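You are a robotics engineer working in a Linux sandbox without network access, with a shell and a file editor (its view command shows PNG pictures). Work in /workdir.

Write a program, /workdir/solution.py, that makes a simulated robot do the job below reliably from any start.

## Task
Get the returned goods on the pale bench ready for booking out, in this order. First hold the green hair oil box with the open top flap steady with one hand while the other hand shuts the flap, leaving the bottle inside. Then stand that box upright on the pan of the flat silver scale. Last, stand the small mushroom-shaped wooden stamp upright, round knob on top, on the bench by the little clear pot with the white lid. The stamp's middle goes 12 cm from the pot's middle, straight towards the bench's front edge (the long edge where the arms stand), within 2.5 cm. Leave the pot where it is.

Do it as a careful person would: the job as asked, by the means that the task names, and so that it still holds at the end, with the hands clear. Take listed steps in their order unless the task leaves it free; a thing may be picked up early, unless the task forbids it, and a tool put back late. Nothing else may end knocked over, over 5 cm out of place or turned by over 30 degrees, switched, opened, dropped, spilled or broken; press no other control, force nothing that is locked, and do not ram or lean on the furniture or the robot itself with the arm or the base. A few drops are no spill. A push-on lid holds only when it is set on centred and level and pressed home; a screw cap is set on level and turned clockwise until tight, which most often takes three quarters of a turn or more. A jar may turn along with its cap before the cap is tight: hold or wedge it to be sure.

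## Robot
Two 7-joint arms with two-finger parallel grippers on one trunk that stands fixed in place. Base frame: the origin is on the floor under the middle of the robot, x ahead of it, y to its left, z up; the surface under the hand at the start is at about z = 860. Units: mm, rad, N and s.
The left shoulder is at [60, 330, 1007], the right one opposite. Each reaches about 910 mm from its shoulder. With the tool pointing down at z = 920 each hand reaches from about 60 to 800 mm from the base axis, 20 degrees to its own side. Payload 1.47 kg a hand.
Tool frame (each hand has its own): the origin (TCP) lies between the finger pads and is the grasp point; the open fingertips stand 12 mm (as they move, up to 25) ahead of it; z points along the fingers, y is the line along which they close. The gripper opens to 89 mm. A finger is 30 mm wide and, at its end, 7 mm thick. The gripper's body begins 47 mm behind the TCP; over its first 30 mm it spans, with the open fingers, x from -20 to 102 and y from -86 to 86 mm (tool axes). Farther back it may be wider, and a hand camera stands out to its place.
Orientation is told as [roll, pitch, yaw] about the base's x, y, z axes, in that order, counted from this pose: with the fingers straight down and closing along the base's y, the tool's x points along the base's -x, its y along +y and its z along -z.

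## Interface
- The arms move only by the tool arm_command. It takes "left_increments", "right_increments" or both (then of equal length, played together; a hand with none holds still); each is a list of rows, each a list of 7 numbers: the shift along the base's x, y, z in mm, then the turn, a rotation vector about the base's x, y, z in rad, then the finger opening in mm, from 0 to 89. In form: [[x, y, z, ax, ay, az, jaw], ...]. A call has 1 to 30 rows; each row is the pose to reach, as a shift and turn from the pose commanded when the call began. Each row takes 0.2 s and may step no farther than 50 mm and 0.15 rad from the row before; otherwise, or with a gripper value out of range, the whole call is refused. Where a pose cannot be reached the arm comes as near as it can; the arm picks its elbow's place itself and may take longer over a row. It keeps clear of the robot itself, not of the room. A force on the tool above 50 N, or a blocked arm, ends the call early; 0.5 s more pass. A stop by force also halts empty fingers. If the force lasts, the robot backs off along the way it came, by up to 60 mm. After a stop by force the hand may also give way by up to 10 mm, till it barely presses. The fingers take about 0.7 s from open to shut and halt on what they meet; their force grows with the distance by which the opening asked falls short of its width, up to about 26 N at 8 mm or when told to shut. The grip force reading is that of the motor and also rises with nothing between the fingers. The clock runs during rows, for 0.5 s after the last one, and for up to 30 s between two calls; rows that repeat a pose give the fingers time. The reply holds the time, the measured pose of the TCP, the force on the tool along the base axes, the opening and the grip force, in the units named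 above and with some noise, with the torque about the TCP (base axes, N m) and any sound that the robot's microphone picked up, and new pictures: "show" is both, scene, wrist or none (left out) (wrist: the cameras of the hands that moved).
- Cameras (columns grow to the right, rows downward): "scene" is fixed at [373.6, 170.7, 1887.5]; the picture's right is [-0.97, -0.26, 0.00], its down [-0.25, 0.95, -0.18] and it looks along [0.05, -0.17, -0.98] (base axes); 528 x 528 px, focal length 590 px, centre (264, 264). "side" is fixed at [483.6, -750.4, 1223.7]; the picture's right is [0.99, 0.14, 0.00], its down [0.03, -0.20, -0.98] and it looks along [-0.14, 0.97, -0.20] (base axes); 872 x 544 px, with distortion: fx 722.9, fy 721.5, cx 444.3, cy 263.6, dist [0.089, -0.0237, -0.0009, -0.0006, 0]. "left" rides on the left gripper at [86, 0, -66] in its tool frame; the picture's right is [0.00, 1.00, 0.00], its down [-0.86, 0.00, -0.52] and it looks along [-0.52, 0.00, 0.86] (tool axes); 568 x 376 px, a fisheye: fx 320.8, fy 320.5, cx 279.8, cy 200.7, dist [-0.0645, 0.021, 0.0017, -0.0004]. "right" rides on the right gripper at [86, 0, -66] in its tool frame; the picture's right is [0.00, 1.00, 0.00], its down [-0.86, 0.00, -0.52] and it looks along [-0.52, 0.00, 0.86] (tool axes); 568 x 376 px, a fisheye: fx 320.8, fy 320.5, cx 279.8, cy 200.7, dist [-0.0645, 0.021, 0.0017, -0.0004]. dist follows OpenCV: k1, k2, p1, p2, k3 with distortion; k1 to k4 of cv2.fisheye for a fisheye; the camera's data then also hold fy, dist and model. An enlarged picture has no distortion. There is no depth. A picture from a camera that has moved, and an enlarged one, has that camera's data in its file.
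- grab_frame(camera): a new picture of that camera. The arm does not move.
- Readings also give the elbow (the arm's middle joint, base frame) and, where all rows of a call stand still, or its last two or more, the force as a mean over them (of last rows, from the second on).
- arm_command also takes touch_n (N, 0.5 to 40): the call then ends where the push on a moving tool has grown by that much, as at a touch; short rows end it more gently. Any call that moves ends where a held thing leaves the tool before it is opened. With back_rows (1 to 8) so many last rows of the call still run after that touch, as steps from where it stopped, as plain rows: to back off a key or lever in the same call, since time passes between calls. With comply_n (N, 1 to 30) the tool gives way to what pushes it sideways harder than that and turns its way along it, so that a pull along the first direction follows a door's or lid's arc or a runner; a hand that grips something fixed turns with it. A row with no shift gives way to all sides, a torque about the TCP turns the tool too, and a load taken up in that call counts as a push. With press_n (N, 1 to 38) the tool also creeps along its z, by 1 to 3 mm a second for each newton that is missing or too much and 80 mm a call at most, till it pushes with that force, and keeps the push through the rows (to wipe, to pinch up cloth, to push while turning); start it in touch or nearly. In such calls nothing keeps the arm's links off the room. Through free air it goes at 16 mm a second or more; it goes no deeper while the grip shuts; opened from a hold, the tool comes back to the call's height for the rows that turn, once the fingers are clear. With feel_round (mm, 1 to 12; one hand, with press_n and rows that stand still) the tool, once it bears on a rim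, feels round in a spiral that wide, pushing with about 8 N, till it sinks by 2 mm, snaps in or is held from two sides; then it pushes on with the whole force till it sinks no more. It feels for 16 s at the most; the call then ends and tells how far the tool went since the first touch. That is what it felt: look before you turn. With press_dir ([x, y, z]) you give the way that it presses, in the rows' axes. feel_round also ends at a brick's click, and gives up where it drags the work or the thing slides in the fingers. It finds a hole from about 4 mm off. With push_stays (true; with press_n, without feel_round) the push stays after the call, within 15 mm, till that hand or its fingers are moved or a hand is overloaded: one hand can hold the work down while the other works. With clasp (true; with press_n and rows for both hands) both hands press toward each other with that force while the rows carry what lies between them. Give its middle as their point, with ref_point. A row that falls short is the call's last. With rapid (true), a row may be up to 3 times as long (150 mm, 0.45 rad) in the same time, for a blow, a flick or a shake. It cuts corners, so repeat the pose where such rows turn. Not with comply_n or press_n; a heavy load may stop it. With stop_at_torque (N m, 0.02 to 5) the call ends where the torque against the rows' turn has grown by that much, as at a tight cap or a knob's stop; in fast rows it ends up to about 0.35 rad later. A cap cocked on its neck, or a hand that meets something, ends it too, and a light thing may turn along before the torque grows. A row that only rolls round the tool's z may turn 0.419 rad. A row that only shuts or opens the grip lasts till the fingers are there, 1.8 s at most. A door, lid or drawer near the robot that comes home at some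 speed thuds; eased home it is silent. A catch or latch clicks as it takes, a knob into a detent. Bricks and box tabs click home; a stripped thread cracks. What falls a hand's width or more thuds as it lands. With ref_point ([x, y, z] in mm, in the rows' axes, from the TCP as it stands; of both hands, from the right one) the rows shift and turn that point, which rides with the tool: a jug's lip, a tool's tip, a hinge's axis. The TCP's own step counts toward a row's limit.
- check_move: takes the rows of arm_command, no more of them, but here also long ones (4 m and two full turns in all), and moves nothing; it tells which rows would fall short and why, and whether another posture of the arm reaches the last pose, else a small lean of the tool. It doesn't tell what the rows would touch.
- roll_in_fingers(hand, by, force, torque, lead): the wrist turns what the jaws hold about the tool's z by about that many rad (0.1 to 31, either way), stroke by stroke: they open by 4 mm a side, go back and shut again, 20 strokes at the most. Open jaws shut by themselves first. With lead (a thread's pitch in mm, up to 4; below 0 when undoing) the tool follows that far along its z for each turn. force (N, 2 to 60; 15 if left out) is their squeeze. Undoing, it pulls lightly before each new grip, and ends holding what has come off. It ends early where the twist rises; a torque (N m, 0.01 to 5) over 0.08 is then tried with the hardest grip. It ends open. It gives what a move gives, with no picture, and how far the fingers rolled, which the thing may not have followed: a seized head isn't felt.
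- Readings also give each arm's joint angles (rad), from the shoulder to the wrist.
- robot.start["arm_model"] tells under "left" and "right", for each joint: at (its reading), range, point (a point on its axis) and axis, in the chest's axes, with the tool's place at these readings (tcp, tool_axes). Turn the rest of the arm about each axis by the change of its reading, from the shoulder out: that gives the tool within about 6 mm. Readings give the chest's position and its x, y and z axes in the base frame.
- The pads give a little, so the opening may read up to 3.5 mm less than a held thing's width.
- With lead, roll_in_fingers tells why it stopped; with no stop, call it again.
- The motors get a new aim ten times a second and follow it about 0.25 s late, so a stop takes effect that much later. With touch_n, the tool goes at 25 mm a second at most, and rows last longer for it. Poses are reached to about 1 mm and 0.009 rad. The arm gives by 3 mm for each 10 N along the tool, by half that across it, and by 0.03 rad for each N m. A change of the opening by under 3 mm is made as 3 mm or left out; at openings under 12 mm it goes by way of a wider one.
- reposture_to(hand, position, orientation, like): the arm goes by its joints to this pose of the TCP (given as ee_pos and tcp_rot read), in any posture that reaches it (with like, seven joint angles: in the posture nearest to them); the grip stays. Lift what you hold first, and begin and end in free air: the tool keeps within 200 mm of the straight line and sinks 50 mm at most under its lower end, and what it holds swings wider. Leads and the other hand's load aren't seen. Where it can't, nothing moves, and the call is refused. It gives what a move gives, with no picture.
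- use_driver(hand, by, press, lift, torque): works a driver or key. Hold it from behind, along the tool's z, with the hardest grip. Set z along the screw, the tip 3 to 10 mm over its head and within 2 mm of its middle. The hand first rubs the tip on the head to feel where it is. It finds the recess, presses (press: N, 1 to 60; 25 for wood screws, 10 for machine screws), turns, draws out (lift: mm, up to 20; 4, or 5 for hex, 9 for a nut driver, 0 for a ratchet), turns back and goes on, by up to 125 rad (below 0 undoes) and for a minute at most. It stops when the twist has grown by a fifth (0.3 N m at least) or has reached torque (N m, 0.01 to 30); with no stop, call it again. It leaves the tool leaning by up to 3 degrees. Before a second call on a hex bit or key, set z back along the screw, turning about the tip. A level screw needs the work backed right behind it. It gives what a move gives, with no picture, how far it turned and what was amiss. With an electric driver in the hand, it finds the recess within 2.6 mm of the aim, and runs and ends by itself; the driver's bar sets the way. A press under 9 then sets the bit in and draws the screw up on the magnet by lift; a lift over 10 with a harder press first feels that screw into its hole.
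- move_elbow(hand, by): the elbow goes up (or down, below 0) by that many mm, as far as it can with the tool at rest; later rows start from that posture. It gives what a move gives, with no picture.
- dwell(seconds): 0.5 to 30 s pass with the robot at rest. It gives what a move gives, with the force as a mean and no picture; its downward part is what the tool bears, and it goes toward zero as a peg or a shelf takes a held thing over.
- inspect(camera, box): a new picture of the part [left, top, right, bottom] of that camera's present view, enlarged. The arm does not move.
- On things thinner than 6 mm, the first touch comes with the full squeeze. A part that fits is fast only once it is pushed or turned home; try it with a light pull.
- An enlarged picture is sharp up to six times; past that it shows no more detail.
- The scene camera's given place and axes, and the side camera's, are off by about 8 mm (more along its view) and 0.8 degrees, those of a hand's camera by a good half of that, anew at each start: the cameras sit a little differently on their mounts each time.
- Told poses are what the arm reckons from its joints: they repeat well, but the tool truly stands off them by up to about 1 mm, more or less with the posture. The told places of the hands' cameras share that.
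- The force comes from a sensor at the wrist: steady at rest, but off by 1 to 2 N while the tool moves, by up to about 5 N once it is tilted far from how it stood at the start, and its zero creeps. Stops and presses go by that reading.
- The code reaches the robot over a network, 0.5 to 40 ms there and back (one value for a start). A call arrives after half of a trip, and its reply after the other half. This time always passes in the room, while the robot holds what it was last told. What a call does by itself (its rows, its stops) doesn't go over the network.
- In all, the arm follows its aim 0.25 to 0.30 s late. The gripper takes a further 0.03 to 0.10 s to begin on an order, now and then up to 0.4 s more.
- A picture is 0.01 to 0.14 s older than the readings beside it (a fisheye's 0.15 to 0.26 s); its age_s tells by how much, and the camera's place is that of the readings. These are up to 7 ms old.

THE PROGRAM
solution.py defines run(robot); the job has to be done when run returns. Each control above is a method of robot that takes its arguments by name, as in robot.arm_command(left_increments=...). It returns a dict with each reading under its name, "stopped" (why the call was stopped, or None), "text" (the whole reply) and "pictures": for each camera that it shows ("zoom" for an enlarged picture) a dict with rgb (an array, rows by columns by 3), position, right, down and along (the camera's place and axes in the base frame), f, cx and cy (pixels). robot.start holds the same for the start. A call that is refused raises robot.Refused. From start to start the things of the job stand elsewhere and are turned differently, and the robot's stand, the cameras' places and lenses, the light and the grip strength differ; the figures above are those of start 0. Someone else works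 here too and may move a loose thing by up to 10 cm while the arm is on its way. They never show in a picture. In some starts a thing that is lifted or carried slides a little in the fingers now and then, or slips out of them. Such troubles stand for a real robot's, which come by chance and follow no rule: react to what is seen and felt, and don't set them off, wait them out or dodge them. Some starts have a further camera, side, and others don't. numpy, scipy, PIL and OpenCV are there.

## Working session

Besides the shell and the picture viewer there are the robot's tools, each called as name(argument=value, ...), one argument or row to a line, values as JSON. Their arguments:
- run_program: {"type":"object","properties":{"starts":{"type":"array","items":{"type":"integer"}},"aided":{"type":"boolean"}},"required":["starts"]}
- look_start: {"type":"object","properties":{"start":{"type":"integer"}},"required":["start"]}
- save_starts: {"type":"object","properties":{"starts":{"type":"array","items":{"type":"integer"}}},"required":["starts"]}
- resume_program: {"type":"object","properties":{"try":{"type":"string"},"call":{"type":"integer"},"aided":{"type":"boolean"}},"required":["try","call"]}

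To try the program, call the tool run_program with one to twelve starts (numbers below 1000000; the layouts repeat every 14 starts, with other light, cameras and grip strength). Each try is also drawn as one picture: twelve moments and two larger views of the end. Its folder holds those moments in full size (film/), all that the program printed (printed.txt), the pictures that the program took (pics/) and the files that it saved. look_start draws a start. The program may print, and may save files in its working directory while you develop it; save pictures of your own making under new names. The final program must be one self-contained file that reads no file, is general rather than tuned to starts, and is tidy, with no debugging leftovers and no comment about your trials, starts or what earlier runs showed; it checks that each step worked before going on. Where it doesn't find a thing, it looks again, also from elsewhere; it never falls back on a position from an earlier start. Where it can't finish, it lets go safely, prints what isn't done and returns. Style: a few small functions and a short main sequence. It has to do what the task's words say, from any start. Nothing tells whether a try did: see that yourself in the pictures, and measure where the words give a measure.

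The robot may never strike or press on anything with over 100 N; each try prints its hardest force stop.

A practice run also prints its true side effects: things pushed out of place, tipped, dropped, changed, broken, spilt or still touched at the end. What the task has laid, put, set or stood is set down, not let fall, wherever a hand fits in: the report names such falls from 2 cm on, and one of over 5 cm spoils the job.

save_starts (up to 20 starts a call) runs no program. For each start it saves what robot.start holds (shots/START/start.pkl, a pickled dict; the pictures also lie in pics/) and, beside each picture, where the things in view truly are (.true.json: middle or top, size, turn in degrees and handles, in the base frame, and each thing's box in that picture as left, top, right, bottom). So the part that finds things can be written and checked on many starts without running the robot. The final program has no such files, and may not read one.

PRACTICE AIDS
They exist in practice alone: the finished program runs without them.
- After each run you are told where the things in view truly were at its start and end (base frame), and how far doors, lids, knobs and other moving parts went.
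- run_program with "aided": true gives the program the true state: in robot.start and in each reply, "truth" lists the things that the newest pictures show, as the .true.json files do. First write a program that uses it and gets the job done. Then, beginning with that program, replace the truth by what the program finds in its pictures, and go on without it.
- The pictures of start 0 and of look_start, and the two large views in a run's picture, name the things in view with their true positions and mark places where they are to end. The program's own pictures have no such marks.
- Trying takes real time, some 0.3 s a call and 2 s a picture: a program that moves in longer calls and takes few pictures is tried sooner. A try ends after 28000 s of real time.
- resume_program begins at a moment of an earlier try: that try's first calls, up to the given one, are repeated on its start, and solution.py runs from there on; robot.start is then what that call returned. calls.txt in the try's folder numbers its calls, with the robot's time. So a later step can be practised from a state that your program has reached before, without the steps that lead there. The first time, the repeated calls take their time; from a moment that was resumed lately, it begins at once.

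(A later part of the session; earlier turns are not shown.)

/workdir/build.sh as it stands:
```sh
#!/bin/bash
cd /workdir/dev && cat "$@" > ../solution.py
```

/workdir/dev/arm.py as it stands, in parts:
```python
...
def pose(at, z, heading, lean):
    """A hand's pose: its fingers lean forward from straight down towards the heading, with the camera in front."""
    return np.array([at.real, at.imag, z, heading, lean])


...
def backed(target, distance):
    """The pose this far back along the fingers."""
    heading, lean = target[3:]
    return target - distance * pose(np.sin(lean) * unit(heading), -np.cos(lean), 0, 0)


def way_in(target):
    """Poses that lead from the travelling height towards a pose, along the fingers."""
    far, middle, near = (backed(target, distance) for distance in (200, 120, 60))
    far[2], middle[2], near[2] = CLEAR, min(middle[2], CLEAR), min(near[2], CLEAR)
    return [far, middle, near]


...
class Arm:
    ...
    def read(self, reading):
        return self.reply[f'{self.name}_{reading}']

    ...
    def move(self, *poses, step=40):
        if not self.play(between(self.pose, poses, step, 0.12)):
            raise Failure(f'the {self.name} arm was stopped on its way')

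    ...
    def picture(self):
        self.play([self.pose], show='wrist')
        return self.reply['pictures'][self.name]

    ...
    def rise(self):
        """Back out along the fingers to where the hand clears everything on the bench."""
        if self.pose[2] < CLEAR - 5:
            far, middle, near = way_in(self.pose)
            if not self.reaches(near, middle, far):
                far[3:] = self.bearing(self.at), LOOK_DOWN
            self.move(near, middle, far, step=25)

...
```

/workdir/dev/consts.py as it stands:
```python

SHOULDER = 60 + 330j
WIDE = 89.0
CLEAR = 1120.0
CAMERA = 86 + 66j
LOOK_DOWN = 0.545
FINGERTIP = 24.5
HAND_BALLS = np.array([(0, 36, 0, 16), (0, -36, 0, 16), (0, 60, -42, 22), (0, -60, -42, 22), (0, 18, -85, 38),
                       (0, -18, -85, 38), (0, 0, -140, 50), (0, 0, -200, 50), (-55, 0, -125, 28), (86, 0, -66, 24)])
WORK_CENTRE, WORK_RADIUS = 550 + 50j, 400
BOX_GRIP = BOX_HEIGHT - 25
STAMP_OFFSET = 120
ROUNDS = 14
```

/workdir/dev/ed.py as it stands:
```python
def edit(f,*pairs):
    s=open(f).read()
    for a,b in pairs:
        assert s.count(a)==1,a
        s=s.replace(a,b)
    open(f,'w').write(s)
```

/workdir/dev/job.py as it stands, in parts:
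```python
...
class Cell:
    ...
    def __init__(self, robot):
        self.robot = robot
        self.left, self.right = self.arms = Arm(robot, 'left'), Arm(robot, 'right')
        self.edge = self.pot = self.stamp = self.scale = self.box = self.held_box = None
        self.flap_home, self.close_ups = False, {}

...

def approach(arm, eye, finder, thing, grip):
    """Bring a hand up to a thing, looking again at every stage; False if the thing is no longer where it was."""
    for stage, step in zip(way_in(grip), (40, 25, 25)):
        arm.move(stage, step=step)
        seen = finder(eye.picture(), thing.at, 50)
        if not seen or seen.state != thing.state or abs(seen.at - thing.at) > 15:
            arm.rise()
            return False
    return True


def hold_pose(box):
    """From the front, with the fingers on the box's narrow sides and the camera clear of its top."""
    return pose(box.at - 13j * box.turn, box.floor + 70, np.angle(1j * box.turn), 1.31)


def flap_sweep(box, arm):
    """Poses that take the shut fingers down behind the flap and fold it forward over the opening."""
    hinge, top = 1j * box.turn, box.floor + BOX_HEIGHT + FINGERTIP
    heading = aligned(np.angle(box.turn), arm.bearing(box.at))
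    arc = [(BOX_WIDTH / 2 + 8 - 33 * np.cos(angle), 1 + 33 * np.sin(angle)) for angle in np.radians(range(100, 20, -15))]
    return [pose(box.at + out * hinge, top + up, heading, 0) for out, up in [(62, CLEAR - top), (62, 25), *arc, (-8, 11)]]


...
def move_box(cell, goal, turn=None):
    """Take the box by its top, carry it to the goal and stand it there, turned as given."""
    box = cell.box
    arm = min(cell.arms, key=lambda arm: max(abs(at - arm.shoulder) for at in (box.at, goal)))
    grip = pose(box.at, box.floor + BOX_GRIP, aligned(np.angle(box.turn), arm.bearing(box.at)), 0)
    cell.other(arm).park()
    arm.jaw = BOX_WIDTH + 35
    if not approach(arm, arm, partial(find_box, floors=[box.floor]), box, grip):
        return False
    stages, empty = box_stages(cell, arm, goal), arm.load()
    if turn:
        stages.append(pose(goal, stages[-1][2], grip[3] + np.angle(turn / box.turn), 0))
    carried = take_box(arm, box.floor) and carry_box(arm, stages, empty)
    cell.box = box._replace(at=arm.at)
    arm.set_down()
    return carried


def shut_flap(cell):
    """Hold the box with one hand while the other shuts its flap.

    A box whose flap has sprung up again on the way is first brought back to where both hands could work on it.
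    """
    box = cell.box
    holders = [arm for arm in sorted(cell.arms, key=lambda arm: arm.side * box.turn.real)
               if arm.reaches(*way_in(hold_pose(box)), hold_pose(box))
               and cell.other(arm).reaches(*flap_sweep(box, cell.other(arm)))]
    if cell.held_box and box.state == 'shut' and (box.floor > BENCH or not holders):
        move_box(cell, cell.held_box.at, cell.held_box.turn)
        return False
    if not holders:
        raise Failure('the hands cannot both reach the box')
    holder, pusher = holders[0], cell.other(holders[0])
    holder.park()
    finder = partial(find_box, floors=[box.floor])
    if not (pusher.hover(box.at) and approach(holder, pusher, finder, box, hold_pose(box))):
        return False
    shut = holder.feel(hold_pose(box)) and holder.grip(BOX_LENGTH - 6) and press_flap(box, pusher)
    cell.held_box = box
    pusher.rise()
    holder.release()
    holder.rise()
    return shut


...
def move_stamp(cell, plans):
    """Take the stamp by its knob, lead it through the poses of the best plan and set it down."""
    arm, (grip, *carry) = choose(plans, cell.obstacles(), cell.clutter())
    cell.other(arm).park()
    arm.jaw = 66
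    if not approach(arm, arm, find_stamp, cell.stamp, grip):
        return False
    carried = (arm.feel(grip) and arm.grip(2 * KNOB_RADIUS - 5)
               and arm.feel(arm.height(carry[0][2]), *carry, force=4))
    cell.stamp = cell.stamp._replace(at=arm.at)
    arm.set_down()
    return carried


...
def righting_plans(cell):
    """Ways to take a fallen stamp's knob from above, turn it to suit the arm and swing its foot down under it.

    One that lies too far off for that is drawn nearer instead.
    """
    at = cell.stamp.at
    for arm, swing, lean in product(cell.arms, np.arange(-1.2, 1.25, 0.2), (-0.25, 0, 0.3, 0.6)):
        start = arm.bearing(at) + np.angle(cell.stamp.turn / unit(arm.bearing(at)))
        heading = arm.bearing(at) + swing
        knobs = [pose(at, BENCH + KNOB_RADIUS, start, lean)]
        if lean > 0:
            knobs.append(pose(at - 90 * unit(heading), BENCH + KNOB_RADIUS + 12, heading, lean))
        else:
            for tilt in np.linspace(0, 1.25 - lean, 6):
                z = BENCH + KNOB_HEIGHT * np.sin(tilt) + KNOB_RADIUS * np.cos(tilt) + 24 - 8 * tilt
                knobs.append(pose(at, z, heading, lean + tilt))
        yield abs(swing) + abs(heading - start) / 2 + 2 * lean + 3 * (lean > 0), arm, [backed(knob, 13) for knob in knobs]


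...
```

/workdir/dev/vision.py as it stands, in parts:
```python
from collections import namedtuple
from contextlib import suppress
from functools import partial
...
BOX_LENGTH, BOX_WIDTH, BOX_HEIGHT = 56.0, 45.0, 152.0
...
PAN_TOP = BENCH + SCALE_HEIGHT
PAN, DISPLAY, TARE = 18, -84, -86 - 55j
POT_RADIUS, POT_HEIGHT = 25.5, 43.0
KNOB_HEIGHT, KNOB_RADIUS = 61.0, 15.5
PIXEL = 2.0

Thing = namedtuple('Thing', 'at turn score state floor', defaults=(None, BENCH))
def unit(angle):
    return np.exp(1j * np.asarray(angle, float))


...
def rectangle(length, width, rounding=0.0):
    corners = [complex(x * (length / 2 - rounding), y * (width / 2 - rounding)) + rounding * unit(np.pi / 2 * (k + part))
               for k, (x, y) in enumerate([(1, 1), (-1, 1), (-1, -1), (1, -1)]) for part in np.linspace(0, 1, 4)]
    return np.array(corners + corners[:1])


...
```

```bash
cd /workdir/dev && python3 - <<'E'
from ed import edit
s=open('job.py').read()
a=s.index('def approach'); b=s.index('def hold_pose')
s=s[:a]+'''def approach(cell, arm, eye, finder, thing, grip):
    """Bring a hand up to a thing, looking again at every stage; False if the thing seems to have been moved.

    The doubt does not count a second time where a new survey has found the thing in the same place.
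    """
    confirmed, cell.doubted = abs(thing.at - cell.doubted) < 8, np.inf
    for stage, step in zip(way_in(grip), (40, 25, 25)):
        arm.move(stage, step=step)
        seen = finder(eye.picture(), thing.at, 50)
        if not (seen and seen.state == thing.state and abs(seen.at - thing.at) < 18 or confirmed):
            cell.doubted = thing.at
            arm.rise()
            return False
    return True


'''+s[b:]
open('job.py','w').write(s)
edit('job.py',
("self.flap_home, self.close_ups = False, {}","self.flap_home, self.doubted, self.close_ups = False, np.inf, {}"),
("approach(arm, arm, partial","approach(cell, arm, arm, partial"),
("approach(holder, pusher,","approach(cell, holder, pusher,"),
("approach(arm, arm, find_stamp","approach(cell, arm, arm, find_stamp"))
E
cd .. && ./build.sh vision.py consts.py arm.py job.py && awk 'length>120{print FILENAME": "FNR": "length}' solution.py; python3 -m pyflakes solution.py 2>&1 | head; wc solution.py; sed -n '/^class Cell/,/^def route/p' solution.py
```

```text
solution.py: 32: 121
solution.py: 617: 121
solution.py: 618: 122
solution.py: 770: 122
python3.13: No module named pyflakes
  810  4635 37751 solution.py
class Cell:
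    """The two arms, and the things as last seen."""

    def __init__(self, robot):
        self.robot = robot
        self.left, self.right = self.arms = Arm(robot, 'left'), Arm(robot, 'right')
        self.edge = self.pot = self.stamp = self.scale = self.box = self.held_box = None
        self.flap_home, self.doubted, self.close_ups = False, np.inf, {}

    def other(self, arm):
        return self.right if arm is self.left else self.left

    def sightings(self, finder):
        """Rough finds of a thing, from one outlook after another."""
        for arm, outlook in ((None, None), (self.left, 600 + 250j), (self.right, 600 - 150j), (self.left, 400 + 50j)):
            self.right.park()
            self.left.park()
            if arm:
                arm.hover(outlook, CLEAR + 80)
            for camera in [arm.name] if arm else ['scene', 'left', 'right']:
                thing = finder(self.robot.grab_frame(camera=camera)['pictures'][camera], WORK_CENTRE, WORK_RADIUS)
                if thing:
                    yield thing

    def look_at(self, finder, thing, arm, aside):
        """Confirm and measure a thing from above where it is thought to be, or from a little aside."""
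        for _ in range(4):
            self.other(arm).park()
            if not arm.hover(thing.at + aside):
                arm = self.other(arm)
                continue
            self.close_ups[finder] = arm.picture()
            aim, thing = thing.at, finder(self.close_ups[finder], thing.at, 130)
            if not thing or abs(thing.at - aim) < 20:
                return thing
        return None

    def locate(self, finder, last, arm):
        guesses = chain([last] if last else [], self.sightings(finder))
        looks = (self.look_at(finder, guess, arm, aside) for guess in guesses for aside in (0, -60))
        return next(filter(None, looks), None)

    def survey(self):
        self.edge = self.edge or next(self.sightings(find_edge), None)
        self.pot = self.locate(find_pot, self.pot, self.right)
        self.stamp = self.locate(find_stamp, self.stamp, self.right)
        self.scale = self.locate(find_scale, self.scale, self.left)
        self.box = self.locate(find_box, self.box, self.left)
        need(box=self.box, scale=self.scale)
        on_scale = gap(self.box.at, self.scale, SCALE_LENGTH, SCALE_WIDTH) < 0
        self.box = self.box._replace(floor=PAN_TOP if on_scale else BENCH)
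        self.flap_home = self.box.state == 'shut' and self.flap_lies_flat()

    def flap_lies_flat(self):
        """From above, a flap that has sprung up a little looks shut; look under it from the side."""
        self.right.park()
        self.left.hover(self.box.at - 130 * unit(aligned(np.angle(self.box.turn), self.left.bearing(self.box.at))))
        ajar = find_ajar(self.left.picture(), self.box)
        self.box = ajar or self.box
        return not ajar

    def steps_confirmed(self):
        """How many of the job's steps, in their order, the last survey shows to be done."""
        stamp_stands = self.stamp and self.pot and self.edge and self.stamp.state == 'upright'
        return [self.flap_home, abs(self.box.at - self.pan) < 25,
                bool(stamp_stands) and abs(self.stamp.at - self.stamp_goal) < 12, False].index(False)

    @property
    def pan(self):
        return self.scale.at + PAN * self.scale.turn

    @property
    def stamp_goal(self):
        return self.pot.at + STAMP_OFFSET * self.edge.turn

    def obstacles(self):
        """What the stamp and the hand that takes it must keep clear of, as (thing, length, width, top)."""
        return [(self.box, BOX_LENGTH, BOX_WIDTH, self.box.floor + BOX_HEIGHT),
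                (self.scale, SCALE_LENGTH, SCALE_WIDTH, PAN_TOP),
                (self.pot, 2 * POT_RADIUS, 2 * POT_RADIUS, BENCH + POT_HEIGHT)]

    def clutter(self):
        """Anything else round the stamp, as one obstacle of many points and of a guessed height."""
        points = find_outlines(self.close_ups[find_stamp], self.stamp.at, 105)
        for known in [(self.stamp, 50, 70), *self.obstacles()]:
            points = points[gap(points, *known[:3]) > 15]
        return [(Thing(points[:, None, None], 1, 0), 0, 0, BENCH + 110)]


def route(start, goal, obstacles, berth):
```

```bash
cd /workdir/dev && python3 - <<'E'
from ed import edit
edit('vision.py',
('from collections import namedtuple\n','''"""Shut the hair oil box, stand it on the scale, and stand the stamp in front of the pot.

Every round surveys the bench, falls back to the first step that the survey does not confirm, and does that step.
"""
from collections import namedtuple
'''),
('''    corners = [complex(x * (length / 2 - rounding), y * (width / 2 - rounding)) + rounding * unit(np.pi / 2 * (k + part))
               for k, (x, y) in enumerate([(1, 1), (-1, 1), (-1, -1), (1, -1)]) for part in np.linspace(0, 1, 4)]
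''','''    x, y = length / 2 - rounding, width / 2 - rounding
    corners = [complex(*corner) + rounding * unit(np.pi / 2 * (quarter + part))
               for quarter, corner in enumerate([(x, y), (-x, y), (-x, -y), (x, -y)]) for part in np.linspace(0, 1, 4)]
'''))
edit('job.py',
('''    arc = [(BOX_WIDTH / 2 + 8 - 33 * np.cos(angle), 1 + 33 * np.sin(angle)) for angle in np.radians(range(100, 20, -15))]
    return [pose(box.at + out * hinge, top + up, heading, 0) for out, up in [(62, CLEAR - top), (62, 25), *arc, (-8, 11)]]
''','''    angles = np.radians(range(100, 20, -15))
    way = [(62, CLEAR - top), (62, 25), *zip(BOX_WIDTH / 2 + 8 - 33 * np.cos(angles), 1 + 33 * np.sin(angles)), (-8, 11)]
    return [pose(box.at + out * hinge, top + up, heading, 0) for out, up in way]
'''.replace("""    angles = np.radians(range(100, 20, -15))
    way = [(62, CLEAR - top), (62, 25), *zip(BOX_WIDTH / 2 + 8 - 33 * np.cos(angles), 1 + 33 * np.sin(angles)), (-8, 11)]
""","""    angles = np.radians(range(100, 20, -15))
    arc = zip(BOX_WIDTH / 2 + 8 - 33 * np.cos(angles), 1 + 33 * np.sin(angles))
    way = [(62, CLEAR - top), (62, 25), *arc, (-8, 11)]
""")),
('''        yield abs(swing) + abs(heading - start) / 2 + 2 * lean + 3 * (lean > 0), arm, [backed(knob, 13) for knob in knobs]
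''','''        cost = abs(swing) + abs(heading - start) / 2 + 2 * lean + 3 * (lean > 0)
        yield cost, arm, [backed(knob, 13) for knob in knobs]
'''))
edit('consts.py',
('''SHOULDER = 60 + 330j
WIDE = 89.0
CLEAR = 1120.0
CAMERA = 86 + 66j
LOOK_DOWN = 0.545
FINGERTIP = 24.5
HAND_BALLS''','''SHOULDER = 60 + 330j
WIDE = 89.0
CLEAR = 1120.0  # the height at which a hand passes over everything
CAMERA = 86 + 66j  # the hand camera, ahead of and above the grasp point
LOOK_DOWN = 0.545  # the lean at which that camera looks straight down
FINGERTIP = 24.5  # how far shut fingers reach past the grasp point
# The hand as balls: towards the camera, across, along the fingers, radius.
HAND_BALLS'''))
edit('vision.py', ("PAN, DISPLAY, TARE = 18, -84, -86 - 55j\n","PAN, DISPLAY, TARE = 18, -84, -86 - 55j  # from the scale's middle, in its own axes\n"),
("PIXEL = 2.0\n","PIXEL = 2.0  # mm for each cell of a flattened picture\n"))
E
cd .. && ./build.sh vision.py consts.py arm.py job.py && awk 'length>120{print FILENAME": "FNR": "length}' solution.py; python3 - <<'E'
import ast,re
src=open('/workdir/solution.py').read(); t=ast.parse(src)
names=[n.name for n in ast.walk(t) if isinstance(n,(ast.FunctionDef,ast.ClassDef))]+[x.id for n in t.body if isinstance(n,ast.Assign) for g in n.targets for x in ast.walk(g) if isinstance(x,ast.Name)]+[a.name for n in t.body if isinstance(n,ast.ImportFrom) for a in n.names]
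print('unused:',[n for n in names if len(re.findall(r'\b'+n+r'\b',src))<2])
print(sorted(((n.end_lineno-n.lineno+1,n.name) for n in ast.walk(t) if isinstance(n,ast.FunctionDef)),reverse=True)[:6])
E
cp solution.py old/final_v1.py
```

```text
unused: []
[(25, 'shut_flap'), (23, '__init__'), (19, 'run'), (18, 'righting_plans'), (18, 'box_stages'), (17, 'outlines')]
```

run_program(
  starts=[308,309,310,311,312,313,314],
)

```text
start 308: the program ran to its end; ended at 233 s after 158 calls; force stops 0; side effects: none; picture: runs/035_start308/film.png
truly, at the start (base frame, mm): returned hair oil box middle [410.0, 100.0, 936.0], turned 0.0 degrees; hair oil box flap middle [410.0, 126.0, 1037.0], turned to 100.0 degrees (shut 0.0, open 160.0); check scale pan top [598.0, 250.0, 878.0], turned -90.0 degrees; rubber stamp middle [664.0, 35.0, 899.0], turned -90.0 degrees; bench front strip top [370.0, -50.0, 860.0], turned -90.0 degrees; hair oil flask middle [410.0, 100.0, 933.0], turned 0.0 degrees; sample pot lid middle [550.0, -190.0, 897.0], turned -90.0 degrees; sample pot middle [550.0, -190.0, 880.0], turned -90.0 degrees; check scale tare button middle [494.0, 195.0, 879.0], slid to -0.0 (shut 0.0, open 2.0)
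truly, at the end (base frame, mm): returned hair oil box middle [600.0, 251.0, 954.0], turned -25.0 degrees; hair oil box flap middle [599.0, 250.0, 1030.0], turned to -0.0 degrees (shut 0.0, open 160.0); check scale pan top [598.0, 250.0, 878.0], turned -90.0 degrees; rubber stamp middle [432.0, -192.0, 899.0], turned -100.0 degrees; bench front strip top [370.0, -50.0, 860.0], turned -90.0 degrees; hair oil flask middle [599.0, 252.0, 951.0], turned -24.0 degrees; check scale tare button middle [494.0, 195.0, 879.0], slid to -0.0 (shut 0.0, open 2.0); sample pot lid middle [550.0, -190.0, 897.0], turned -90.0 degrees; sample pot middle [550.0, -190.0, 880.0], turned -90.0 degrees; check scale middle [580.0, 250.0, 869.0], turned -90.0 degrees; return slip card middle [440.0, 500.0, 860.0], turned -90.0 degrees; old yellow offer ticket middle [580.0, 420.0, 860.0], turned -102.0 degrees
truly, parts that move: hair oil box flap turns from 0 (shut) to 160 (open) degrees: 100 at the start, -0 to 100 on the way, -0 at the end; check scale tare button slides from 0 (shut) to 2 (open) mm: -0 at the start, -0 to -0 on the way, -0 at the end; copper brown shampoo bottle pump slides from 0 (shut) to 8 (open) mm: -0 at the start, -0 to -0 on the way, -0 at the end; slate blue tester bottle pump slides from 0 (shut) to 8 (open) mm: -0 at the start, -0 to -0 on the way, -0 at the end; green print key slides from 0 (shut) to 4 (open) mm: -0 at the start, -0 to -0 on the way, -0 at the end; ticket station power switch turns from -8 (shut) to 8 (open) degrees: 8 at the start, 8 to 8 on the way, 8 at the end; ticket roll lid turns from 0 (shut) to 105 (open) degrees: -0 at the start, -0 to -0 on the way, -0 at the end
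Done.

start 309: the program ran to its end; ended at 295 s after 197 calls; force stops 0; side effects: none; picture: runs/035_start309/film.png
truly, at the start (base frame, mm): returned hair oil box middle [460.0, 100.0, 936.0], turned 0.0 degrees; hair oil box flap middle [460.0, 126.0, 1037.0], turned to 100.0 degrees (shut 0.0, open 160.0); check scale pan top [648.0, 250.0, 878.0], turned -90.0 degrees; rubber stamp middle [625.0, 116.0, 899.0], turned -90.0 degrees; bench front strip top [420.0, -50.0, 860.0], turned -90.0 degrees; hair oil flask middle [460.0, 100.0, 933.0], turned 0.0 degrees; sample pot lid middle [600.0, -190.0, 897.0], turned -90.0 degrees; sample pot middle [600.0, -190.0, 880.0], turned -90.0 degrees; check scale tare button middle [544.0, 195.0, 879.0], slid to -0.0 (shut 0.0, open 2.0)
truly, at the end (base frame, mm): returned hair oil box middle [654.0, 252.0, 954.0], turned -95.0 degrees; hair oil box flap middle [652.0, 252.0, 1030.0], turned to -0.0 degrees (shut 0.0, open 160.0); check scale pan top [648.0, 250.0, 878.0], turned -90.0 degrees; rubber stamp middle [482.0, -192.0, 899.0], turned -90.0 degrees; bench front strip top [420.0, -50.0, 860.0], turned -90.0 degrees; check scale tare button middle [544.0, 195.0, 879.0], slid to -0.0 (shut 0.0, open 2.0); hair oil flask middle [654.0, 253.0, 951.0], turned -96.0 degrees; sample pot lid middle [600.0, -190.0, 897.0], turned -90.0 degrees; sample pot middle [600.0, -190.0, 880.0], turned -90.0 degrees; return slip card middle [490.0, 500.0, 860.0], turned -90.0 degrees; check scale middle [630.0, 250.0, 869.0], turned -90.0 degrees
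truly, parts that move: hair oil box flap turns from 0 (shut) to 160 (open) degrees: 100 at the start, -0 to 100 on the way, -0 at the end; check scale tare button slides from 0 (shut) to 2 (open) mm: -0 at the start, -0 to -0 on the way, -0 at the end; slate blue tester bottle pump slides from 0 (shut) to 8 (open) mm: -0 at the start, -0 to -0 on the way, -0 at the end; copper brown shampoo bottle pump slides from 0 (shut) to 8 (open) mm: -0 at the start, -0 to -0 on the way, -0 at the end; green print key slides from 0 (shut) to 4 (open) mm: -0 at the start, -0 to -0 on the way, -0 at the end; ticket station power switch turns from -8 (shut) to 8 (open) degrees: 8 at the start, 8 to 8 on the way, 8 at the end; ticket roll lid turns from 0 (shut) to 105 (open) degrees: -0 at the start, -0 to -0 on the way, -0 at the end; spray bottle trigger turns from 0 (shut) to 20 (open) degrees: -0 at the start, -0 to -0 on the way, -0 at the end
Done.

start 310: the program ran to its end; ended at 250 s after 170 calls; force stops 0; side effects: none; picture: runs/035_start310/film.png
truly, at the start (base frame, mm): returned hair oil box middle [460.0, 100.0, 936.0], turned 0.0 degrees; hair oil box flap middle [460.0, 126.0, 1037.0], turned to 100.0 degrees (shut 0.0, open 160.0); check scale pan top [648.0, 250.0, 878.0], turned -90.0 degrees; rubber stamp middle [733.0, 8.0, 899.0], turned -90.0 degrees; bench front strip top [420.0, -50.0, 860.0], turned -90.0 degrees; hair oil flask middle [460.0, 100.0, 933.0], turned 0.0 degrees; check scale tare button middle [544.0, 195.0, 879.0], slid to -0.0 (shut 0.0, open 2.0)
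truly, at the end (base frame, mm): returned hair oil box middle [646.0, 252.0, 954.0], turned -24.0 degrees; hair oil box flap middle [645.0, 251.0, 1030.0], turned to -0.0 degrees (shut 0.0, open 160.0); check scale pan top [648.0, 250.0, 878.0], turned -90.0 degrees; rubber stamp middle [479.0, -186.0, 899.0], turned -95.0 degrees; bench front strip top [420.0, -50.0, 860.0], turned -90.0 degrees; check scale tare button middle [544.0, 195.0, 879.0], slid to -0.0 (shut 0.0, open 2.0); sample pot lid middle [600.0, -190.0, 897.0], turned -90.0 degrees; sample pot middle [600.0, -190.0, 880.0], turned -90.0 degrees; return slip card middle [490.0, 500.0, 860.0], turned -90.0 degrees; check scale middle [630.0, 250.0, 869.0], turned -90.0 degrees
truly, parts that move: hair oil box flap turns from 0 (shut) to 160 (open) degrees: 100 at the start, -0 to 100 on the way, -0 at the end; check scale tare button slides from 0 (shut) to 2 (open) mm: -0 at the start, -0 to -0 on the way, -0 at the end; copper brown shampoo bottle pump slides from 0 (shut) to 8 (open) mm: -0 at the start, -0 to -0 on the way, -0 at the end; slate blue tester bottle pump slides from 0 (shut) to 8 (open) mm: -0 at the start, -0 to -0 on the way, -0 at the end; green print key slides from 0 (shut) to 4 (open) mm: -0 at the start, -0 to -0 on the way, -0 at the end; ticket station power switch turns from -8 (shut) to 8 (open) degrees: 8 at the start, 8 to 8 on the way, 8 at the end; ticket roll lid turns from 0 (shut) to 105 (open) degrees: -0 at the start, -0 to -0 on the way, -0 at the end
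Done.

start 311: the program ran to its end; ended at 238 s after 158 calls; force stops 0; side effects: none; picture: runs/035_start311/film.png
truly, at the start (base frame, mm): returned hair oil box middle [410.0, 100.0, 936.0], turned 0.0 degrees; hair oil box flap middle [410.0, 126.0, 1037.0], turned to 100.0 degrees (shut 0.0, open 160.0); check scale pan top [598.0, 250.0, 878.0], turned -90.0 degrees; rubber stamp middle [614.0, 77.0, 899.0], turned -90.0 degrees; bench front strip top [370.0, -50.0, 860.0], turned -90.0 degrees; hair oil flask middle [410.0, 100.0, 933.0], turned 0.0 degrees; check scale tare button middle [494.0, 195.0, 879.0], slid to -0.0 (shut 0.0, open 2.0); check scale middle [580.0, 250.0, 869.0], turned -90.0 degrees
truly, at the end (base frame, mm): returned hair oil box middle [597.0, 255.0, 954.0], turned -30.0 degrees; hair oil box flap middle [596.0, 254.0, 1030.0], turned to -0.0 degrees (shut 0.0, open 160.0); check scale pan top [598.0, 250.0, 878.0], turned -90.0 degrees; rubber stamp middle [426.0, -186.0, 899.0], turned -106.0 degrees; bench front strip top [370.0, -50.0, 860.0], turned -90.0 degrees; hair oil flask middle [597.0, 255.0, 951.0], turned -30.0 degrees; check scale tare button middle [494.0, 195.0, 879.0], slid to -0.0 (shut 0.0, open 2.0); sample pot lid middle [550.0, -190.0, 897.0], turned -90.0 degrees; sample pot middle [550.0, -190.0, 880.0], turned -90.0 degrees; check scale middle [580.0, 250.0, 869.0], turned -90.0 degrees; return slip card middle [440.0, 500.0, 860.0], turned -90.0 degrees; old yellow offer ticket middle [580.0, 420.0, 860.0], turned -102.0 degrees
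truly, parts that move: hair oil box flap turns from 0 (shut) to 160 (open) degrees: 100 at the start, -0 to 100 on the way, -0 at the end; check scale tare button slides from 0 (shut) to 2 (open) mm: -0 at the start, -0 to -0 on the way, -0 at the end; copper brown shampoo bottle pump slides from 0 (shut) to 8 (open) mm: -0 at the start, -0 to -0 on the way, -0 at the end; slate blue tester bottle pump slides from 0 (shut) to 8 (open) mm: -0 at the start, -0 to -0 on the way, -0 at the end; green print key slides from 0 (shut) to 4 (open) mm: -0 at the start, -0 to -0 on the way, -0 at the end; ticket station power switch turns from -8 (shut) to 8 (open) degrees: 8 at the start, 8 to 8 on the way, 8 at the end; ticket roll lid turns from 0 (shut) to 105 (open) degrees: -0 at the start, -0 to -0 on the way, -0 at the end
Done.

start 312: the program ran to its end; ended at 257 s after 170 calls; force stops 0; side effects: none; picture: runs/035_start312/film.png
truly, at the start (base frame, mm): returned hair oil box middle [460.0, 100.0, 936.0], turned 0.0 degrees; hair oil box flap middle [460.0, 126.0, 1037.0], turned to 100.0 degrees (shut 0.0, open 160.0); check scale pan top [648.0, 250.0, 878.0], turned -90.0 degrees; rubber stamp middle [675.0, 71.0, 899.0], turned -90.0 degrees; bench front strip top [420.0, -50.0, 860.0], turned -90.0 degrees; hair oil flask middle [460.0, 100.0, 933.0], turned 0.0 degrees; check scale tare button middle [544.0, 195.0, 879.0], slid to -0.0 (shut 0.0, open 2.0); check scale middle [630.0, 250.0, 869.0], turned -90.0 degrees
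truly, at the end (base frame, mm): returned hair oil box middle [648.0, 255.0, 954.0], turned -25.0 degrees; hair oil box flap middle [647.0, 253.0, 1030.0], turned to -0.0 degrees (shut 0.0, open 160.0); check scale pan top [648.0, 250.0, 878.0], turned -90.0 degrees; rubber stamp middle [481.0, -191.0, 899.0], turned -104.0 degrees; bench front strip top [420.0, -50.0, 860.0], turned -90.0 degrees; check scale tare button middle [544.0, 195.0, 879.0], slid to -0.0 (shut 0.0, open 2.0); sample pot lid middle [600.0, -190.0, 897.0], turned -90.0 degrees; sample pot middle [600.0, -190.0, 880.0], turned -90.0 degrees; return slip card middle [490.0, 500.0, 860.0], turned -90.0 degrees; check scale middle [630.0, 250.0, 869.0], turned -90.0 degrees
truly, parts that move: hair oil box flap turns from 0 (shut) to 160 (open) degrees: 100 at the start, -0 to 100 on the way, -0 at the end; check scale tare button slides from 0 (shut) to 2 (open) mm: -0 at the start, -0 to -0 on the way, -0 at the end; copper brown shampoo bottle pump slides from 0 (shut) to 8 (open) mm: -0 at the start, -0 to -0 on the way, -0 at the end; slate blue tester bottle pump slides from 0 (shut) to 8 (open) mm: -0 at the start, -0 to -0 on the way, -0 at the end; green print key slides from 0 (shut) to 4 (open) mm: -0 at the start, -0 to -0 on the way, -0 at the end; ticket roll lid turns from 0 (shut) to 105 (open) degrees: -0 at the start, -0 to -0 on the way, -0 at the end; ticket station power switch turns from -8 (shut) to 8 (open) degrees: 8 at the start, 8 to 8 on the way, 8 at the end
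Done.

start 313: the program ran to its end; ended at 247 s after 158 calls; force stops 0; side effects: none; picture: runs/035_start313/film.png
truly, at the start (base frame, mm): returned hair oil box middle [460.0, 100.0, 936.0], turned 0.0 degrees; hair oil box flap middle [460.0, 126.0, 1037.0], turned to 100.0 degrees (shut 0.0, open 160.0); check scale pan top [648.0, 250.0, 878.0], turned -90.0 degrees; rubber stamp middle [729.0, 99.0, 899.0], turned -90.0 degrees; bench front strip top [420.0, -50.0, 860.0], turned -90.0 degrees; hair oil flask middle [460.0, 100.0, 933.0], turned 0.0 degrees; sample pot lid middle [600.0, -190.0, 897.0], turned -90.0 degrees; sample pot middle [600.0, -190.0, 880.0], turned -90.0 degrees; check scale tare button middle [544.0, 195.0, 879.0], slid to -0.0 (shut 0.0, open 2.0)
truly, at the end (base frame, mm): returned hair oil box middle [648.0, 250.0, 954.0], turned -25.0 degrees; hair oil box flap middle [647.0, 248.0, 1030.0], turned to -0.0 degrees (shut 0.0, open 160.0); check scale pan top [648.0, 250.0, 878.0], turned -90.0 degrees; rubber stamp middle [476.0, -181.0, 899.0], turned -102.0 degrees; bench front strip top [420.0, -50.0, 860.0], turned -90.0 degrees; check scale tare button middle [544.0, 195.0, 879.0], slid to -0.0 (shut 0.0, open 2.0); hair oil flask middle [648.0, 250.0, 951.0], turned -25.0 degrees; sample pot lid middle [600.0, -190.0, 897.0], turned -90.0 degrees; sample pot middle [600.0, -190.0, 880.0], turned -90.0 degrees; return slip card middle [490.0, 500.0, 860.0], turned -90.0 degrees; check scale middle [630.0, 250.0, 869.0], turned -90.0 degrees
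truly, parts that move: hair oil box flap turns from 0 (shut) to 160 (open) degrees: 100 at the start, -0 to 100 on the way, -0 at the end; check scale tare button slides from 0 (shut) to 2 (open) mm: -0 at the start, -0 to -0 on the way, -0 at the end; copper brown shampoo bottle pump slides from 0 (shut) to 8 (open) mm: -0 at the start, -0 to -0 on the way, -0 at the end; slate blue tester bottle pump slides from 0 (shut) to 8 (open) mm: -0 at the start, -0 to -0 on the way, -0 at the end; green print key slides from 0 (shut) to 4 (open) mm: -0 at the start, -0 to -0 on the way, -0 at the end; ticket roll lid turns from 0 (shut) to 105 (open) degrees: -0 at the start, -0 to -0 on the way, -0 at the end; ticket station power switch turns from -8 (shut) to 8 (open) degrees: 8 at the start, 8 to 8 on the way, 8 at the end
Done.

start 314: the program ran to its end; ended at 243 s after 160 calls; force stops 0; side effects: none; picture: runs/035_start314/film.png
truly, at the start (base frame, mm): returned hair oil box middle [410.0, 50.0, 936.0], turned 0.0 degrees; hair oil box flap middle [410.0, 76.0, 1037.0], turned to 100.0 degrees (shut 0.0, open 160.0); check scale pan top [598.0, 200.0, 878.0], turned -90.0 degrees; rubber stamp middle [614.0, -3.0, 899.0], turned -90.0 degrees; bench front strip top [370.0, -100.0, 860.0], turned -90.0 degrees; hair oil flask middle [410.0, 50.0, 933.0], turned 0.0 degrees; sample pot lid middle [550.0, -240.0, 897.0], turned -90.0 degrees; check scale tare button middle [494.0, 145.0, 879.0], slid to -0.0 (shut 0.0, open 2.0); sample pot middle [550.0, -240.0, 880.0], turned -90.0 degrees; check scale middle [580.0, 200.0, 869.0], turned -90.0 degrees
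truly, at the end (base frame, mm): returned hair oil box middle [602.0, 193.0, 954.0], turned -28.0 degrees; hair oil box flap middle [601.0, 192.0, 1030.0], turned to -0.0 degrees (shut 0.0, open 160.0); check scale pan top [598.0, 200.0, 878.0], turned -90.0 degrees; rubber stamp middle [431.0, -239.0, 899.0], turned -107.0 degrees; bench front strip top [370.0, -100.0, 860.0], turned -90.0 degrees; sample pot lid middle [550.0, -240.0, 897.0], turned -90.0 degrees; hair oil flask middle [601.0, 193.0, 951.0], turned -25.0 degrees; check scale tare button middle [494.0, 145.0, 879.0], slid to -0.0 (shut 0.0, open 2.0); sample pot middle [550.0, -240.0, 880.0], turned -90.0 degrees; return slip card middle [440.0, 450.0, 860.0], turned -90.0 degrees; check scale middle [580.0, 200.0, 869.0], turned -90.0 degrees; old yellow offer ticket middle [580.0, 370.0, 860.0], turned -102.0 degrees
truly, parts that move: hair oil box flap turns from 0 (shut) to 160 (open) degrees: 100 at the start, -0 to 100 on the way, -0 at the end; check scale tare button slides from 0 (shut) to 2 (open) mm: -0 at the start, -0 to -0 on the way, -0 at the end; copper brown shampoo bottle pump slides from 0 (shut) to 8 (open) mm: -0 at the start, -0 to -0 on the way, -0 at the end; slate blue tester bottle pump slides from 0 (shut) to 8 (open) mm: -0 at the start, -0 to -0 on the way, -0 at the end; green print key slides from 0 (shut) to 4 (open) mm: -0 at the start, -0 to -0 on the way, -0 at the end; ticket station power switch turns from -8 (shut) to 8 (open) degrees: 8 at the start, 8 to 8 on the way, 8 at the end; ticket roll lid turns from 0 (shut) to 105 (open) degrees: -0 at the start, -0 to -0 on the way, -0 at the end
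Done.
```

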